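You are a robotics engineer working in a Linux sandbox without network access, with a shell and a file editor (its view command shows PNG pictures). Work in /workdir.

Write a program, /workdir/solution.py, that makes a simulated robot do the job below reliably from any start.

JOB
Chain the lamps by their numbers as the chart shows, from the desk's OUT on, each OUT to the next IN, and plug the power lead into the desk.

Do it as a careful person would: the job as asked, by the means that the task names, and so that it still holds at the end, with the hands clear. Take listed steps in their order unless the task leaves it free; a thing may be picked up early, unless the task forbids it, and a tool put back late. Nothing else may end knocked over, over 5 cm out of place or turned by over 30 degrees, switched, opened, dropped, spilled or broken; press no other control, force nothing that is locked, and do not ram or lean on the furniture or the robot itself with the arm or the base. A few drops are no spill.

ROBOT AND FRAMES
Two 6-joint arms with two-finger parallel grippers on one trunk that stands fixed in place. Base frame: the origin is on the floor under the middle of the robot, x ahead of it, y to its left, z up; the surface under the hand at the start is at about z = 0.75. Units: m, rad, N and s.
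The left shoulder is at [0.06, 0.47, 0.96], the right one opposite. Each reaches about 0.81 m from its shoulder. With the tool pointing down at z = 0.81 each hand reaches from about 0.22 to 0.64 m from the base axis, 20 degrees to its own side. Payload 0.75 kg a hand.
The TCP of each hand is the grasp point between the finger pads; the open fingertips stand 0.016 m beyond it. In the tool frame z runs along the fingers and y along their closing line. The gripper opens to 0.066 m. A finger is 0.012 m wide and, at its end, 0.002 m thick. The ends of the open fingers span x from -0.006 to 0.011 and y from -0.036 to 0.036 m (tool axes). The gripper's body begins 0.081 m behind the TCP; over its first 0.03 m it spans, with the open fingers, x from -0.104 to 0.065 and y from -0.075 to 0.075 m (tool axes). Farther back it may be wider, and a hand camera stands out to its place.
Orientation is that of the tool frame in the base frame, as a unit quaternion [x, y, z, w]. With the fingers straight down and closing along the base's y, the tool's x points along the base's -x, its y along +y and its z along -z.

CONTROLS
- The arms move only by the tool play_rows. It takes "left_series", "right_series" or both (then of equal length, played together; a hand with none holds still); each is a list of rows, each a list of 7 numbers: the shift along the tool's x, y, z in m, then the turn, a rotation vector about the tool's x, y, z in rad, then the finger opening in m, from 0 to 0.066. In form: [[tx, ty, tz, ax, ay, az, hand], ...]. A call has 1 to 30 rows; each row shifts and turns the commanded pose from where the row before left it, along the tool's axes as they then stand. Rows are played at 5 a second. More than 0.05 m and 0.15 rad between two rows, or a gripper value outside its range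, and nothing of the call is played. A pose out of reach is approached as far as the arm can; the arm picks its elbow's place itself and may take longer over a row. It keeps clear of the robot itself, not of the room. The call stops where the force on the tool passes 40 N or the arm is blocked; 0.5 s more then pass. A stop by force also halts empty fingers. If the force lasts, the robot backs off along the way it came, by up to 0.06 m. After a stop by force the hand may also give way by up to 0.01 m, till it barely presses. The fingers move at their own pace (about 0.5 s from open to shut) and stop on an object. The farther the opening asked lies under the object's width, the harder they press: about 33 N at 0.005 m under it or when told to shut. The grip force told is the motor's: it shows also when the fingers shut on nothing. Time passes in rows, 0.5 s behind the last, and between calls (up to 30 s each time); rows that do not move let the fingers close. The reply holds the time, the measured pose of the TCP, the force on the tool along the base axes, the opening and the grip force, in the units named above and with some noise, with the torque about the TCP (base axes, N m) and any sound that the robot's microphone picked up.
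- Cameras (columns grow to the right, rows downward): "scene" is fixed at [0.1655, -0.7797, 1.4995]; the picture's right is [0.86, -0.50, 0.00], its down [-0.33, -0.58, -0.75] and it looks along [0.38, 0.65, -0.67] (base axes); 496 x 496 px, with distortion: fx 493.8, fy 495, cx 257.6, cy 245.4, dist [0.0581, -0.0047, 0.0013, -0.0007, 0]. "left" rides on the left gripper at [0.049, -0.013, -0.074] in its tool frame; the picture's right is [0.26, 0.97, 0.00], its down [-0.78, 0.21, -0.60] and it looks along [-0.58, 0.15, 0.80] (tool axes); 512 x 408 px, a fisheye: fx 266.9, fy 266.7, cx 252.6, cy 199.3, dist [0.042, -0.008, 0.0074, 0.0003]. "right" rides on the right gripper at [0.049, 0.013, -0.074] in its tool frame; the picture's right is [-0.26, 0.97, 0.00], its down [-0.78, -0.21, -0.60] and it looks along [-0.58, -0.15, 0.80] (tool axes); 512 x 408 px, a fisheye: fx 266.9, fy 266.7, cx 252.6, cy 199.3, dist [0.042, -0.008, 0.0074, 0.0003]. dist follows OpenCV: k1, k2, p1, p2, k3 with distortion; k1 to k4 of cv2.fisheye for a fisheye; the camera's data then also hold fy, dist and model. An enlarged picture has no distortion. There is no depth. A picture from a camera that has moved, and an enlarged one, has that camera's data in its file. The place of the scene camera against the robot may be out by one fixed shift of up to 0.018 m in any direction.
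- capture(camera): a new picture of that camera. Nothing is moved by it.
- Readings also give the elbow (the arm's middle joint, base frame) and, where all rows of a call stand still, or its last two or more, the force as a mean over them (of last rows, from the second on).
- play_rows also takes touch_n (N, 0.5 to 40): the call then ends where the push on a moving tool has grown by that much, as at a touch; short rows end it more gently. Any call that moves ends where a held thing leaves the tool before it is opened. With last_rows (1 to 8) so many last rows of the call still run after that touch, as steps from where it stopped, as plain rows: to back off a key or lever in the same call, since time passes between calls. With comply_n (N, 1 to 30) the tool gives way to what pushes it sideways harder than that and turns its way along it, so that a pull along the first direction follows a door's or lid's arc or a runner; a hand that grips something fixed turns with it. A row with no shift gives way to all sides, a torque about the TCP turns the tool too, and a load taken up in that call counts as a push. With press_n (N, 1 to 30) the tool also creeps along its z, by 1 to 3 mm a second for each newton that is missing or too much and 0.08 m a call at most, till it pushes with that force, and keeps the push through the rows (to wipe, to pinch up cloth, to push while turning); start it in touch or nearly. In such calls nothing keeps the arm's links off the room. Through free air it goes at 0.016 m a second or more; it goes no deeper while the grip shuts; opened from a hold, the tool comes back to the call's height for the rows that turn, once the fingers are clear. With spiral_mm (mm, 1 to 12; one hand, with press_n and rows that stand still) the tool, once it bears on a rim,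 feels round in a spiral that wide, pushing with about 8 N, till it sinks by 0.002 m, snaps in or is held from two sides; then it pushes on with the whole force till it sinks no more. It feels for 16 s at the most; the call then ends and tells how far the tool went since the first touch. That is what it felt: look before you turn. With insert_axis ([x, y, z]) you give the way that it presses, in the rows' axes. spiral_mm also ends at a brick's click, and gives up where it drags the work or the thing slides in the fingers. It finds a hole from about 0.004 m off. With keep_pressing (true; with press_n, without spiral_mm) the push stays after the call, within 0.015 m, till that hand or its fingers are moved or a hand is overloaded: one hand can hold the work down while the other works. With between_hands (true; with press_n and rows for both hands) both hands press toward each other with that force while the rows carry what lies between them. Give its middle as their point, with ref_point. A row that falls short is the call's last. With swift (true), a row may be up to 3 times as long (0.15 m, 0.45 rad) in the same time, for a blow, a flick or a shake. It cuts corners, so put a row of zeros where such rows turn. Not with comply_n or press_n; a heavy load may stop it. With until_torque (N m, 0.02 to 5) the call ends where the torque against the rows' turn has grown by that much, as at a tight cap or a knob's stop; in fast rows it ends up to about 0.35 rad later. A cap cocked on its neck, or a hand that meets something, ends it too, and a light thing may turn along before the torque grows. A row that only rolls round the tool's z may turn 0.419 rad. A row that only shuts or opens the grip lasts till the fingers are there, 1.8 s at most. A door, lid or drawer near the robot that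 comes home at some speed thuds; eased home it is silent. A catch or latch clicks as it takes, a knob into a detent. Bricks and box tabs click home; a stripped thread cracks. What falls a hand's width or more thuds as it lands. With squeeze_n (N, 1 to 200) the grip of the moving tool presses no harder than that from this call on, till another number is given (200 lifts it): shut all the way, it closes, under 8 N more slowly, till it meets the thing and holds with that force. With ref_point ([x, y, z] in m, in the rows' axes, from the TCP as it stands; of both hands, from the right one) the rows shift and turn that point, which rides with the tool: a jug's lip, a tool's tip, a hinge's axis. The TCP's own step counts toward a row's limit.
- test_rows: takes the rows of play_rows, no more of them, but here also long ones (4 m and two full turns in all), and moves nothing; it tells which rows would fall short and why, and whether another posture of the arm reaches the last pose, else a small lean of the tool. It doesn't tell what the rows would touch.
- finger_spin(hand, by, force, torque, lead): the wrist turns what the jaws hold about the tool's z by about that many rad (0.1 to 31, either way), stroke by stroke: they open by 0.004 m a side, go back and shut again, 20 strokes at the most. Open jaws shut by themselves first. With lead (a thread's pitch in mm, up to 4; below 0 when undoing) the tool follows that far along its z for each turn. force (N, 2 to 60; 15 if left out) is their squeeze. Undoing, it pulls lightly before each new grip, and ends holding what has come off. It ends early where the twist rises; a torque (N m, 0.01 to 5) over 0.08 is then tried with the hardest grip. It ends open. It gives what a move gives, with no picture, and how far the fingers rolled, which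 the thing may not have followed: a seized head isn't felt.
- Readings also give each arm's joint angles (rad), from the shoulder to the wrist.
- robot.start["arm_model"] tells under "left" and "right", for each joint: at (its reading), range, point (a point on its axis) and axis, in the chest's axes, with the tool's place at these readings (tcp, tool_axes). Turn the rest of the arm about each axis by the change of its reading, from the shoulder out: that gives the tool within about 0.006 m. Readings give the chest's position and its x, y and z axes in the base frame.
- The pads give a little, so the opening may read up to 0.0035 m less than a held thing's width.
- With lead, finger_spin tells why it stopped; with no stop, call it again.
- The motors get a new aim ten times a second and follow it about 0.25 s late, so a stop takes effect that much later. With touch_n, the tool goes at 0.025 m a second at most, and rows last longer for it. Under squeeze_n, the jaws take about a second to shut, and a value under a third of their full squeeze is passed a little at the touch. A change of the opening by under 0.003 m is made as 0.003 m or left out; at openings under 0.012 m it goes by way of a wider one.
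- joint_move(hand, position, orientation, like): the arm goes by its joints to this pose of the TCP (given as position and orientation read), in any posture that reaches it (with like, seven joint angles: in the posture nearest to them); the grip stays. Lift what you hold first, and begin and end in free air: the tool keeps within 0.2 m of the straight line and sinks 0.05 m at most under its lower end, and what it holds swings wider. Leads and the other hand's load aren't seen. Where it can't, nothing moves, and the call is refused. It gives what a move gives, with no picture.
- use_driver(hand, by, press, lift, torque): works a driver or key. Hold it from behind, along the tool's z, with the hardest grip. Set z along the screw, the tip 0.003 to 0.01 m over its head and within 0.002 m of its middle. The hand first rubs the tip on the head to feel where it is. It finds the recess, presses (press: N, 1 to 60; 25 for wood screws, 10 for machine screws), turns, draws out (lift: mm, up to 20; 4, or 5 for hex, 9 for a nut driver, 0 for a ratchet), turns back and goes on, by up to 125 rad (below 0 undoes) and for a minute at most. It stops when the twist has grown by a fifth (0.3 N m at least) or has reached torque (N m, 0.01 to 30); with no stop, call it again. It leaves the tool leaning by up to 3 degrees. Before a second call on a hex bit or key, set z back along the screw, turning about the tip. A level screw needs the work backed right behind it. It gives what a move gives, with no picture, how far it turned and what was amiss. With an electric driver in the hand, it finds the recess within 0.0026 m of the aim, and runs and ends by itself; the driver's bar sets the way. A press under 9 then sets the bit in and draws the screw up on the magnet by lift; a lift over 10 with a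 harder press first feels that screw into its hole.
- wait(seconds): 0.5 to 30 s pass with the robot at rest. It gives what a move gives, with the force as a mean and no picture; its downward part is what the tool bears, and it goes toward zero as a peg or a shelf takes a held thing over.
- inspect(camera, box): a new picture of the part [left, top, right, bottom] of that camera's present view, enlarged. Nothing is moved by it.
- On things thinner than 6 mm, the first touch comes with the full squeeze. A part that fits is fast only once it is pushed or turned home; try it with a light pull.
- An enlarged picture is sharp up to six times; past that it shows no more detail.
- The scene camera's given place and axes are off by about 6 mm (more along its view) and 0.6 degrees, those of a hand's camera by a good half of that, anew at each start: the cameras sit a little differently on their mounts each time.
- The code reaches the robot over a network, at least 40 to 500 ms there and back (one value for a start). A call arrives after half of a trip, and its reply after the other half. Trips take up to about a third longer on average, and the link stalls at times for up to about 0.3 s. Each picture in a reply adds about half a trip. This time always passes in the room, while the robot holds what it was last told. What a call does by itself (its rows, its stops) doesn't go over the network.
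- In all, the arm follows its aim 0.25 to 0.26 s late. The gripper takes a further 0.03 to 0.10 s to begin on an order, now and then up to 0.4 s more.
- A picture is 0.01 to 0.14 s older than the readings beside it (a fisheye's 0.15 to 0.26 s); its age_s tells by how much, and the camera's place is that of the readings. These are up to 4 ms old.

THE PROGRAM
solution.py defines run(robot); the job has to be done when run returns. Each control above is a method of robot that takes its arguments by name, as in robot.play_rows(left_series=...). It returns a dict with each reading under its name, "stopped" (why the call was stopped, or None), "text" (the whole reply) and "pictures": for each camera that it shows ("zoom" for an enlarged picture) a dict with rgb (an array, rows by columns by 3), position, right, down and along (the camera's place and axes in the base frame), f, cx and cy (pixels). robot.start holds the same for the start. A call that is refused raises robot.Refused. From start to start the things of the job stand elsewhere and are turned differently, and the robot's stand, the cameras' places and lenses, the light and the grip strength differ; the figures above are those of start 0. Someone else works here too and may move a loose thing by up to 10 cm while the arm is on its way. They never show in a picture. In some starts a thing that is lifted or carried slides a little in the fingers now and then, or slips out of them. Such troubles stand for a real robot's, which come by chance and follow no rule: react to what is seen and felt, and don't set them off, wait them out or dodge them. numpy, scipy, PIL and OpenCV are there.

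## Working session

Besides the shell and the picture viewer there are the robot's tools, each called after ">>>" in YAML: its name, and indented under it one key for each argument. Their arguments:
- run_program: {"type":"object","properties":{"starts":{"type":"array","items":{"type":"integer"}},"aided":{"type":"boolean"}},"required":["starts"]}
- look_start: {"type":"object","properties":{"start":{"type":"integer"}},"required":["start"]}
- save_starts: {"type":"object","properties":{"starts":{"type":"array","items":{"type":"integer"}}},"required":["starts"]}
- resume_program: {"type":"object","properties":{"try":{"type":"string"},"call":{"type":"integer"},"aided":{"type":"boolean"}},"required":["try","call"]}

Start 0 reads:
clock: 0.0
left_position: [0.274, 0.0903, 1.0656]
left_orientation: [0.002, 1.0, 0.006, -0.003]
left_contact_force: [0.4, 0.1, 0.5]
left_wrist_torque: [0.0, 0.03, 0.01]
left_finger_gap: 0.066
left_finger_force: 0.1
left_joint angles: [1.058, 0.281, 0.0, 1.176, -0.002, 1.698, 1.054]
left_elbow: [0.1292, 0.348, 1.2319]
right_position: [0.3247, -0.1372, 1.0202]
right_orientation: [-0.002, 1.0, -0.005, -0.005]
right_contact_force: [0.4, -0.8, -0.1]
right_wrist_torque: [-0.04, -0.04, -0.02]
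right_finger_gap: 0.066
right_finger_force: 0.1
right_joint angles: [0.899, 0.239, 0.0, 1.389, 0.002, 1.529, 0.894]
right_elbow: [0.14, -0.369, 1.237]
chest position: [-0.0002, 0.0001, 0.96]
chest axes: [[1.0, 0.0, 0.0], [0.0, 1.0, 0.0], [0.0, 0.0, 1.0]]
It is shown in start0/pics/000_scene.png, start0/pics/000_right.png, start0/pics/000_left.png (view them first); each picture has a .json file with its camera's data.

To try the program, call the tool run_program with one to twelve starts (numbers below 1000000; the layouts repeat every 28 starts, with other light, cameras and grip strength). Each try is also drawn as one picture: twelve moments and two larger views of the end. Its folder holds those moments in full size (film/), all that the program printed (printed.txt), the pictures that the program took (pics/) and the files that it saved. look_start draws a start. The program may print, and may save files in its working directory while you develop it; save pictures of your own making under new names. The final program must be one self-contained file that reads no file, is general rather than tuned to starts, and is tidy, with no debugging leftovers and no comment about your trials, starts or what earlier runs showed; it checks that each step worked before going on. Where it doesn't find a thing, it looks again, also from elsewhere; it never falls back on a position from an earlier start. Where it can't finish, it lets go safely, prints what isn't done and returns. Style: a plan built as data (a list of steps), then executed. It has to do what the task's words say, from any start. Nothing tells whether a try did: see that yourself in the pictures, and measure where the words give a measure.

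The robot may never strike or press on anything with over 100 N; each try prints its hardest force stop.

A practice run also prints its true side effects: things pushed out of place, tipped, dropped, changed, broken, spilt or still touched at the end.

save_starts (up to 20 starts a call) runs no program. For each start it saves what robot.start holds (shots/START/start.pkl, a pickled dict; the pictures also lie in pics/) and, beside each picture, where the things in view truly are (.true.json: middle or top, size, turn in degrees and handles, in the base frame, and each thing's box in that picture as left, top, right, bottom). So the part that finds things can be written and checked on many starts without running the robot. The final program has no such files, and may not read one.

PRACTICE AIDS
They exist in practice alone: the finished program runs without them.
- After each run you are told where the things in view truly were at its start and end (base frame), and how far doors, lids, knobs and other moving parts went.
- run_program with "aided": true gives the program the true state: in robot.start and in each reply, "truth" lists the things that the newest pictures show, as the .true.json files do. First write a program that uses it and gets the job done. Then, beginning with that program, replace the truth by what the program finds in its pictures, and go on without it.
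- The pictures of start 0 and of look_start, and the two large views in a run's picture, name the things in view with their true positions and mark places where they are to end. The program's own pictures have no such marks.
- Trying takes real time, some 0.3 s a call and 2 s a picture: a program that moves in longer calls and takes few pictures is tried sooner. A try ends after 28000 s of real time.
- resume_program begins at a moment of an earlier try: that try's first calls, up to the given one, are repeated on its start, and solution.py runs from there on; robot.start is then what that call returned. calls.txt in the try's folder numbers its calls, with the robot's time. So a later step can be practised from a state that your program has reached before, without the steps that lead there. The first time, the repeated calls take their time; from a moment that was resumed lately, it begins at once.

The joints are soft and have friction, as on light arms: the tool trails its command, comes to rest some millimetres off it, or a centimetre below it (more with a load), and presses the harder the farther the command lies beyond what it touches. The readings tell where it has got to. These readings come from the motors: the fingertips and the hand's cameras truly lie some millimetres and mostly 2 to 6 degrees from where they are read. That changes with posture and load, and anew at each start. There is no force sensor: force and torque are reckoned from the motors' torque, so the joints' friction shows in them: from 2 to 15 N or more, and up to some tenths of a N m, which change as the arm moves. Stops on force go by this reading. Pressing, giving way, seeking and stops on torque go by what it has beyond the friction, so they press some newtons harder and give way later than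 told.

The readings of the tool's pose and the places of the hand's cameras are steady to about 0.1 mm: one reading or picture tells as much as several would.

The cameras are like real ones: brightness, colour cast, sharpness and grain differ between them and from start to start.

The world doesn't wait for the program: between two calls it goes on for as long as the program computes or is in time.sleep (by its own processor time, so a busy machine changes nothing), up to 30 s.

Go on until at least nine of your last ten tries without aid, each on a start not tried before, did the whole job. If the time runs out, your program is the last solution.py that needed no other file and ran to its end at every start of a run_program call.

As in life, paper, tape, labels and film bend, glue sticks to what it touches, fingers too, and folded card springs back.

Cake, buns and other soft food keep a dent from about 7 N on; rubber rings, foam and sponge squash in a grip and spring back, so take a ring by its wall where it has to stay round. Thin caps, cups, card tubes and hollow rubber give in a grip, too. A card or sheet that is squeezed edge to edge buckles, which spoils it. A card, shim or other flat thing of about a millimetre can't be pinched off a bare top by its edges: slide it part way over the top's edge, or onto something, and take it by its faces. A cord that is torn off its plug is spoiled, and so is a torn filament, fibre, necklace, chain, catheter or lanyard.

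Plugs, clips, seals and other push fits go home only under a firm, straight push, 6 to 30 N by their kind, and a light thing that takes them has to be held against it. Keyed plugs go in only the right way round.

```bash
cd /workdir; ls -laR . | head -50; for f in start0/pics/*.json; do echo $f; cat $f; echo; done; nproc; free -g; python3 -c "import numpy, scipy, cv2, PIL; print(numpy.__version__, scipy.__version__, cv2.__version__, PIL.__version__)"
```

```text
.:
total 16
drwxr-xr-x  4 agent agent 4096 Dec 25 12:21 .
drwxr-xr-x 22 root  root  4096 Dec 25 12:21 ..
drwxr-xr-x  2 agent agent 4096 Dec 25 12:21 pics
drwxr-xr-x  3 agent agent 4096 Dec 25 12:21 start0

./pics:
total 8
drwxr-xr-x 2 agent agent 4096 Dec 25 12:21 .
drwxr-xr-x 4 agent agent 4096 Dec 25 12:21 ..

./start0:
total 12
drwxr-xr-x 3 agent agent 4096 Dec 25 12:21 .
drwxr-xr-x 4 agent agent 4096 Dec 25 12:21 ..
drwxr-xr-x 2 agent agent 4096 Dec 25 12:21 pics

./start0/pics:
total 1040
drwxr-xr-x 2 agent agent   4096 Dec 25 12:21 .
drwxr-xr-x 3 agent agent   4096 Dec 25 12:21 ..
-rw-r--r-- 1 agent agent    268 Jan  1  1970 000_left.json
-rw-r--r-- 1 agent agent 308646 Jan  1  1970 000_left.png
-rw-r--r-- 1 agent agent    275 Jan  1  1970 000_right.json
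-rw-r--r-- 1 agent agent 302692 Jan  1  1970 000_right.png
-rw-r--r-- 1 agent agent    278 Jan  1  1970 000_scene.json
-rw-r--r-- 1 agent agent 427536 Jan  1  1970 000_scene.png
start0/pics/000_left.json
{"position": [0.226, 0.0769, 1.1399], "right": [-0.254, 0.967, 0.0142], "down": [0.7793, 0.196, 0.5952], "along": [0.5728, 0.1623, -0.8034], "f": 266.9, "cx": 252.6, "cy": 199.3, "fy": 266.7, "dist": [0.042, -0.008, 0.0074, 0.0003], "model": "fisheye", "age_s": 0.181}
start0/pics/000_right.json
{"position": [0.2769, -0.1231, 1.0941], "right": [0.2515, 0.9677, -0.0132], "down": [0.7829, -0.1954, 0.5907], "along": [0.5691, -0.1588, -0.8068], "f": 266.9, "cx": 252.6, "cy": 199.3, "fy": 266.7, "dist": [0.042, -0.008, 0.0074, 0.0003], "model": "fisheye", "age_s": 0.174}
start0/pics/000_scene.json
{"position": [0.1655, -0.7797, 1.4995], "right": [0.8644, -0.5028, 0.0], "down": [-0.3346, -0.5753, -0.7464], "along": [0.3753, 0.6452, -0.6655], "f": 493.8, "cx": 257.6, "cy": 245.4, "fy": 495.0, "dist": [0.0581, -0.0047, 0.0013, -0.0007, 0], "model": "radial", "age_s": 0.102}
2
               total        used        free      shared  buff/cache   available
Mem:               3           0           3           0           0           3
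Swap:              0           0           0
2.3.5 1.16.1 4.12.0 12.3.0
```

View /workdir/start0/pics/000_scene.png

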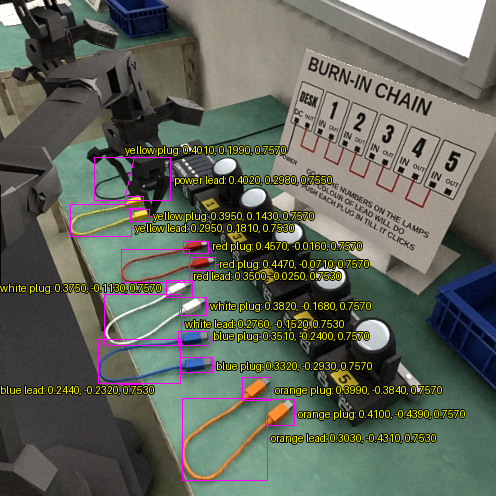

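View /workdir/start0/pics/000_right.png

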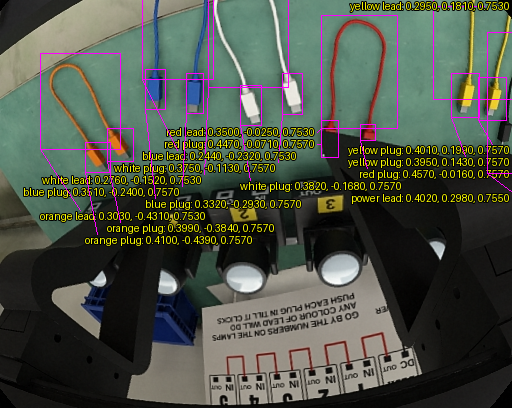

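View /workdir/start0/pics/000_left.png

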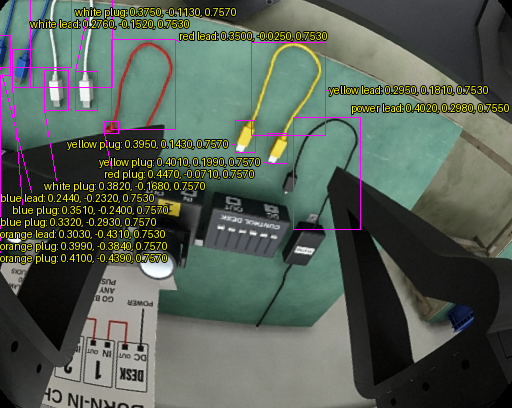

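>>> save_starts:
  starts: [0,1,2,3,4,5,6,7,8,9,10,11,12,13]

```text
shots/0: start.pkl, pics/000_scene.true.json, pics/000_right.true.json, pics/000_left.true.json
shots/1: start.pkl, pics/000_scene.true.json, pics/000_right.true.json, pics/000_left.true.json
shots/2: start.pkl, pics/000_scene.true.json, pics/000_right.true.json, pics/000_left.true.json
shots/3: start.pkl, pics/000_scene.true.json, pics/000_right.true.json, pics/000_left.true.json
shots/4: start.pkl, pics/000_scene.true.json, pics/000_right.true.json, pics/000_left.true.json
shots/5: start.pkl, pics/000_scene.true.json, pics/000_right.true.json, pics/000_left.true.json
shots/6: start.pkl, pics/000_scene.true.json, pics/000_right.true.json, pics/000_left.true.json
shots/7: start.pkl, pics/000_scene.true.json, pics/000_right.true.json, pics/000_left.true.json
shots/8: start.pkl, pics/000_scene.true.json, pics/000_right.true.json, pics/000_left.true.json
shots/9: start.pkl, pics/000_scene.true.json, pics/000_right.true.json, pics/000_left.true.json
shots/10: start.pkl, pics/000_scene.true.json, pics/000_right.true.json, pics/000_left.true.json
shots/11: start.pkl, pics/000_scene.true.json, pics/000_right.true.json, pics/000_left.true.json
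shots/12: start.pkl, pics/000_scene.true.json, pics/000_right.true.json, pics/000_left.true.json
shots/13: start.pkl, pics/000_scene.true.json, pics/000_right.true.json, pics/000_left.true.json
```

>>> look_start:
  start: 1

```text
clock: 0.0
left_position: [0.3885, 0.1504, 0.9803]
left_orientation: [0.002, 1.0, 0.005, -0.007]
left_contact_force: [-0.1, 0.4, 0.3]
left_wrist_torque: [0.03, 0.0, -0.02]
left_finger_gap: 0.066
left_finger_force: 0.1
left_joint angles: [0.771, 0.37, 0.0, 1.328, 0.002, 1.461, 0.766]
left_elbow: [0.1781, 0.356, 1.218]
right_position: [0.3713, -0.1897, 1.0226]
right_orientation: [-0.003, 1.0, -0.005, -0.006]
right_contact_force: [-0.9, 0.2, 0.7]
right_wrist_torque: [0.01, 0.0, -0.01]
right_finger_gap: 0.066
right_finger_force: 0.1
right_joint angles: [0.733, 0.218, 0.0, 1.414, 0.0, 1.527, 0.726]
right_elbow: [0.1508, -0.388, 1.2398]
chest position: [0.0001, -0.0001, 0.9601]
chest axes: [[1.0, 0.0, 0.0], [0.0, 1.0, 0.0], [0.0, 0.0, 1.0]]
pictures: runs/002_start1/pics/000_scene.png, runs/002_start1/pics/000_right.png, runs/002_start1/pics/000_left.png
```

>>> save_starts:
  starts: [14,15,16,17,18,19,20,21,22,23,24,25,26,27]

```text
shots/14: start.pkl, pics/000_scene.true.json, pics/000_right.true.json, pics/000_left.true.json
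shots/15: start.pkl, pics/000_scene.true.json, pics/000_right.true.json, pics/000_left.true.json
shots/16: start.pkl, pics/000_scene.true.json, pics/000_right.true.json, pics/000_left.true.json
shots/17: start.pkl, pics/000_scene.true.json, pics/000_right.true.json, pics/000_left.true.json
shots/18: start.pkl, pics/000_scene.true.json, pics/000_right.true.json, pics/000_left.true.json
shots/19: start.pkl, pics/000_scene.true.json, pics/000_right.true.json, pics/000_left.true.json
shots/20: start.pkl, pics/000_scene.true.json, pics/000_right.true.json, pics/000_left.true.json
shots/21: start.pkl, pics/000_scene.true.json, pics/000_right.true.json, pics/000_left.true.json
shots/22: start.pkl, pics/000_scene.true.json, pics/000_right.true.json, pics/000_left.true.json
shots/23: start.pkl, pics/000_scene.true.json, pics/000_right.true.json, pics/000_left.true.json
shots/24: start.pkl, pics/000_scene.true.json, pics/000_right.true.json, pics/000_left.true.json
shots/25: start.pkl, pics/000_scene.true.json, pics/000_right.true.json, pics/000_left.true.json
shots/26: start.pkl, pics/000_scene.true.json, pics/000_right.true.json, pics/000_left.true.json
shots/27: start.pkl, pics/000_scene.true.json, pics/000_right.true.json, pics/000_left.true.json
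```

```bash
cd /workdir; ls -R shots/0; cat shots/0/pics/000_scene.true.json; echo; python3 -c "
import pickle
d=pickle.load(open('shots/0/start.pkl','rb'))
for k,v in d.items():
    if k=='pictures':
        for c,p in v.items():
            print(c,{a:(b if a!='rgb' else b.shape) for a,b in p.items()})
    else: print(k,v)
"
```

```text
shots/0:
pics
start.pkl

shots/0/pics:
000_left.json
000_left.png
000_left.true.json
000_right.json
000_right.png
000_right.true.json
000_scene.json
000_scene.png
000_scene.true.json
{"time_s": 0.0, "things": [{"name": "yellow lead", "centre": [0.295, 0.181, 0.753], "corners": [[0.242, 0.16, 0.752], [0.366, 0.146, 0.757], [0.371, 0.202, 0.757], [0.253, 0.214, 0.752]], "top_z": 0.757, "box": [70, 204, 131, 236]}, {"name": "yellow plug", "centre": [0.401, 0.199, 0.757], "size": [0.017, 0.015, 0.045], "yaw": -96.0, "tilt": 90, "foot_top_z": [0.75, 0.765], "box": [125, 196, 143, 208]}, {"name": "yellow plug", "centre": [0.395, 0.143, 0.757], "size": [0.017, 0.015, 0.045], "yaw": -96.0, "tilt": 90, "foot_top_z": [0.75, 0.765], "box": [130, 209, 149, 221]}, {"name": "red lead", "centre": [0.35, -0.025, 0.753], "corners": [[0.289, -0.033, 0.752], [0.418, -0.066, 0.757], [0.428, -0.011, 0.757], [0.302, 0.007, 0.752]], "top_z": 0.757, "box": [121, 249, 189, 282]}, {"name": "red plug", "centre": [0.457, -0.016, 0.757], "size": [0.017, 0.015, 0.045], "yaw": -101.0, "tilt": 90, "foot_top_z": [0.75, 0.765], "box": [183, 241, 208, 253]}, {"name": "red plug", "centre": [0.447, -0.071, 0.757], "size": [0.017, 0.015, 0.045], "yaw": -101.0, "tilt": 90, "foot_top_z": [0.75, 0.765], "box": [189, 257, 215, 270]}, {"name": "white lead", "centre": [0.276, -0.152, 0.753], "corners": [[0.219, -0.136, 0.752], [0.223, -0.175, 0.752], [0.352, -0.172, 0.757], [0.346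, -0.116, 0.757]], "top_z": 0.757, "box": [104, 294, 181, 345]}, {"name": "white plug", "centre": [0.375, -0.113, 0.757], "size": [0.017, 0.015, 0.045], "yaw": -83.0, "tilt": 90, "foot_top_z": [0.75, 0.765], "box": [166, 280, 192, 297]}, {"name": "white plug", "centre": [0.382, -0.168, 0.757], "size": [0.017, 0.015, 0.045], "yaw": -83.0, "tilt": 90, "foot_top_z": [0.75, 0.765], "box": [179, 297, 206, 315]}, {"name": "blue lead", "centre": [0.244, -0.232, 0.753], "corners": [[0.185, -0.236, 0.75], [0.304, -0.283, 0.757], [0.323, -0.23, 0.757], [0.196, -0.195, 0.751]], "top_z": 0.757, "box": [98, 339, 180, 383]}, {"name": "blue plug", "centre": [0.351, -0.24, 0.757], "size": [0.017, 0.015, 0.045], "yaw": -110.0, "tilt": 90, "foot_top_z": [0.75, 0.765], "box": [178, 331, 209, 345]}, {"name": "blue plug", "centre": [0.332, -0.293, 0.757], "size": [0.017, 0.015, 0.045], "yaw": -110.0, "tilt": 90, "foot_top_z": [0.75, 0.765], "box": [180, 357, 212, 372]}, {"name": "orange lead", "centre": [0.303, -0.431, 0.753], "corners": [[0.253, -0.412, 0.752], [0.258, -0.467, 0.752], [0.381, -0.444, 0.757], [0.37, -0.389, 0.757]], "top_z": 0.757, "box": [182, 398, 267, 480]}, {"name": "orange plug", "centre": [0.399, -0.384, 0.757], "size": [0.017, 0.015, 0.045], "yaw": -79.0, "tilt": 90, "foot_top_z": [0.75, 0.765], "box": [242, 377, 271, 400]}, {"name": "orange plug", "centre": [0.41, -0.439, 0.757], "size": [0.017, 0.015, 0.045], "yaw": -79.0, "tilt": 90, "foot_top_z": [0.75, 0.765], "box": [265, 399, 294, 425]}, {"name": "power lead", "centre": [0.402, 0.298, 0.755], "corners": [[0.336, 0.321, 0.752], [0.331, 0.262, 0.752], [0.535, 0.325, 0.768], [0.535, 0.325, 0.768]], "top_z": 0.769, "box": [94, 157, 170, 200]}]}
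stopped None
text clock: 0.0
left_position: [0.274, 0.0903, 1.0656]
left_orientation: [0.002, 1.0, 0.006, -0.003]
left_contact_force: [0.4, 0.1, 0.5]
left_wrist_torque: [0.0, 0.03, 0.01]
left_finger_gap: 0.066
left_finger_force: 0.1
left_joint angles: [1.058, 0.281, 0.0, 1.176, -0.002, 1.698, 1.054]
left_elbow: [0.1292, 0.348, 1.2319]
right_position: [0.3247, -0.1372, 1.0202]
right_orientation: [-0.002, 1.0, -0.005, -0.005]
right_contact_force: [0.4, -0.8, -0.1]
right_wrist_torque: [-0.04, -0.04, -0.02]
right_finger_gap: 0.066
right_finger_force: 0.1
right_joint angles: [0.899, 0.239, 0.0, 1.389, 0.002, 1.529, 0.894]
right_elbow: [0.14, -0.369, 1.237]
chest position: [-0.0002, 0.0001, 0.96]
chest axes: [[1.0, 0.0, 0.0], [0.0, 1.0, 0.0], [0.0, 0.0, 1.0]]
clock 0.0
left_position [0.274, 0.0903, 1.0656]
left_orientation [0.002, 1.0, 0.006, -0.003]
left_contact_force [0.4, 0.1, 0.5]
left_wrist_torque [0.0, 0.03, 0.01]
left_finger_gap 0.066
left_finger_force 0.1
left_joint angles [1.058, 0.281, 0.0, 1.176, -0.002, 1.698, 1.054]
left_elbow [0.1292, 0.348, 1.2319]
right_position [0.3247, -0.1372, 1.0202]
right_orientation [-0.002, 1.0, -0.005, -0.005]
right_contact_force [0.4, -0.8, -0.1]
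right_wrist_torque [-0.04, -0.04, -0.02]
right_finger_gap 0.066
right_finger_force 0.1
right_joint angles [0.899, 0.239, 0.0, 1.389, 0.002, 1.529, 0.894]
right_elbow [0.14, -0.369, 1.237]
chest position [-0.0002, 0.0001, 0.96]
chest axes [[1.0, 0.0, 0.0], [0.0, 1.0, 0.0], [0.0, 0.0, 1.0]]
scene {'position': array([ 0.1655, -0.7797,  1.4995]), 'right': array([ 0.8644, -0.5028,  0.    ]), 'down': array([-0.3346, -0.5753, -0.7464]), 'along': array([ 0.3753,  0.6452, -0.6655]), 'f': 493.8, 'cx': 257.6, 'cy': 245.4, 'fy': 495.0, 'dist': array([ 0.0581, -0.0047,  0.0013, -0.0007,  0.    ]), 'model': 'radial', 'age_s': 0.102, 'rgb': (496, 496, 3)}
right {'position': array([ 0.2769, -0.1231,  1.0941]), 'right': array([ 0.2515,  0.9677, -0.0132]), 'down': array([ 0.7829, -0.1954,  0.5907]), 'along': array([ 0.5691, -0.1588, -0.8068]), 'f': 266.9, 'cx': 252.6, 'cy': 199.3, 'fy': 266.7, 'dist': array([ 0.042 , -0.008 ,  0.0074,  0.0003]), 'model': 'fisheye', 'age_s': 0.174, 'rgb': (408, 512, 3)}
left {'position': array([0.226 , 0.0769, 1.1399]), 'right': array([-0.254 ,  0.967 ,  0.0142]), 'down': array([0.7793, 0.196 , 0.5952]), 'along': array([ 0.5728,  0.1623, -0.8034]), 'f': 266.9, 'cx': 252.6, 'cy': 199.3, 'fy': 266.7, 'dist': array([ 0.042 , -0.008 ,  0.0074,  0.0003]), 'model': 'fisheye', 'age_s': 0.181, 'rgb': (408, 512, 3)}
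arm_model {'left': {'at': [1.05784, 0.28152, 0.0, 1.17653, -0.0014, 1.69768, 1.05348], 'range': [[-3.05433, 3.05433], [-1.81514, 1.22173], [0.0, 0.0], [0.03491, 3.10669], [-3.05433, 3.05433], [-1.8326, 2.19911], [-3.05433, 3.05433]], 'point': [[0.06, 0.47, -0.048], [0.06, 0.47, 0.0], [0.06, 0.47, 0.0], [0.129, 0.3475, 0.2716], [0.2265, 0.1744, 0.2941], [0.2753, 0.0878, 0.3054], [0.2747, 0.0892, 0.2006]], 'axis': [[0.0, 0.0, -1.0], [0.8713, 0.4908, 0.0], [0.0, 0.0, 0.0], [0.8713, 0.4908, 0.0], [-0.4877, 0.8658, -0.1124], [0.8712, 0.4909, 0.0014], [0.0058, -0.013, 0.9999]], 'slides': [False, False, False, False, False, False, False], 'tcp': [0.2742, 0.0904, 0.1056], 'tool_axes': [[-1.0, 0.0033, 0.005], [0.0034, 0.9999, 0.013], [-0.005, 0.013, -0.9999]]}, 'right': {'at': [0.89832, 0.23911, 0.0, 1.38998, 0.00157, 1.52804, 0.89448], 'range': [[-3.05433, 3.05433], [-1.81514, 1.22173], [0.0, 0.0], [0.03491, 3.10669], [-3.05433, 3.05433], [-1.8326, 2.19911], [-3.05433, 3.05433]], 'point': [[0.06, -0.47, -0.048], [0.06, -0.47, 0.0], [0.06, -0.47, 0.0], [0.1403, -0.3691, 0.2774], [0.2647, -0.213, 0.2657], [0.3269, -0.1349, 0.2598], [0.3257, -0.1361, 0.1551]], 'axis': [[0.0, 0.0, 1.0], [-0.7823, 0.623, 0.0], [0.0, 0.0, 0.0], [-0.7823, 0.623, 0.0], [0.6219, 0.7809, -0.0584], [-0.7822, 0.623, 0.0016], [-0.011, -0.0113, -0.9999]], 'slides': [False, False, False, False, False, False, False], 'tcp': [0.3248, -0.1371, 0.0601], 'tool_axes': [[-0.9999, -0.0029, 0.0103], [-0.003, 0.9999, -0.0113], [-0.0102, -0.0113, -0.9999]]}}
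```

```bash
cd /workdir; mkdir -p v; cat > mont.py <<'E'
import pickle,sys,cv2,numpy as np
def load(s): return pickle.load(open(f'/workdir/shots/{s}/start.pkl','rb'))
def grid(ims,nc):
    h=max(i.shape[0] for i in ims); w=max(i.shape[1] for i in ims)
    nr=(len(ims)+nc-1)//nc
    out=np.zeros((h*nr,w*nc,3),np.uint8)
    for k,i in enumerate(ims):
        out[k//nc*h:k//nc*h+i.shape[0],k%nc*w:k%nc*w+i.shape[1]]=i
    return out
def save(n,im): cv2.imwrite('/workdir/v/'+n,im[:,:,::-1])
if __name__=='__main__':
    for j in range(0,28,9):
        save(f'scene{j}.png',grid([load(s)['pictures']['scene']['rgb'] for s in range(j,min(28,j+9))],3))
    d=load(0)
    save('s0.png',grid([cv2.resize(d['pictures'][c]['rgb'],None,fx=2,fy=2,interpolation=cv2.INTER_CUBIC) for c in ['left','right']],1))
E
python3 mont.py
```

```text
(no output)
```

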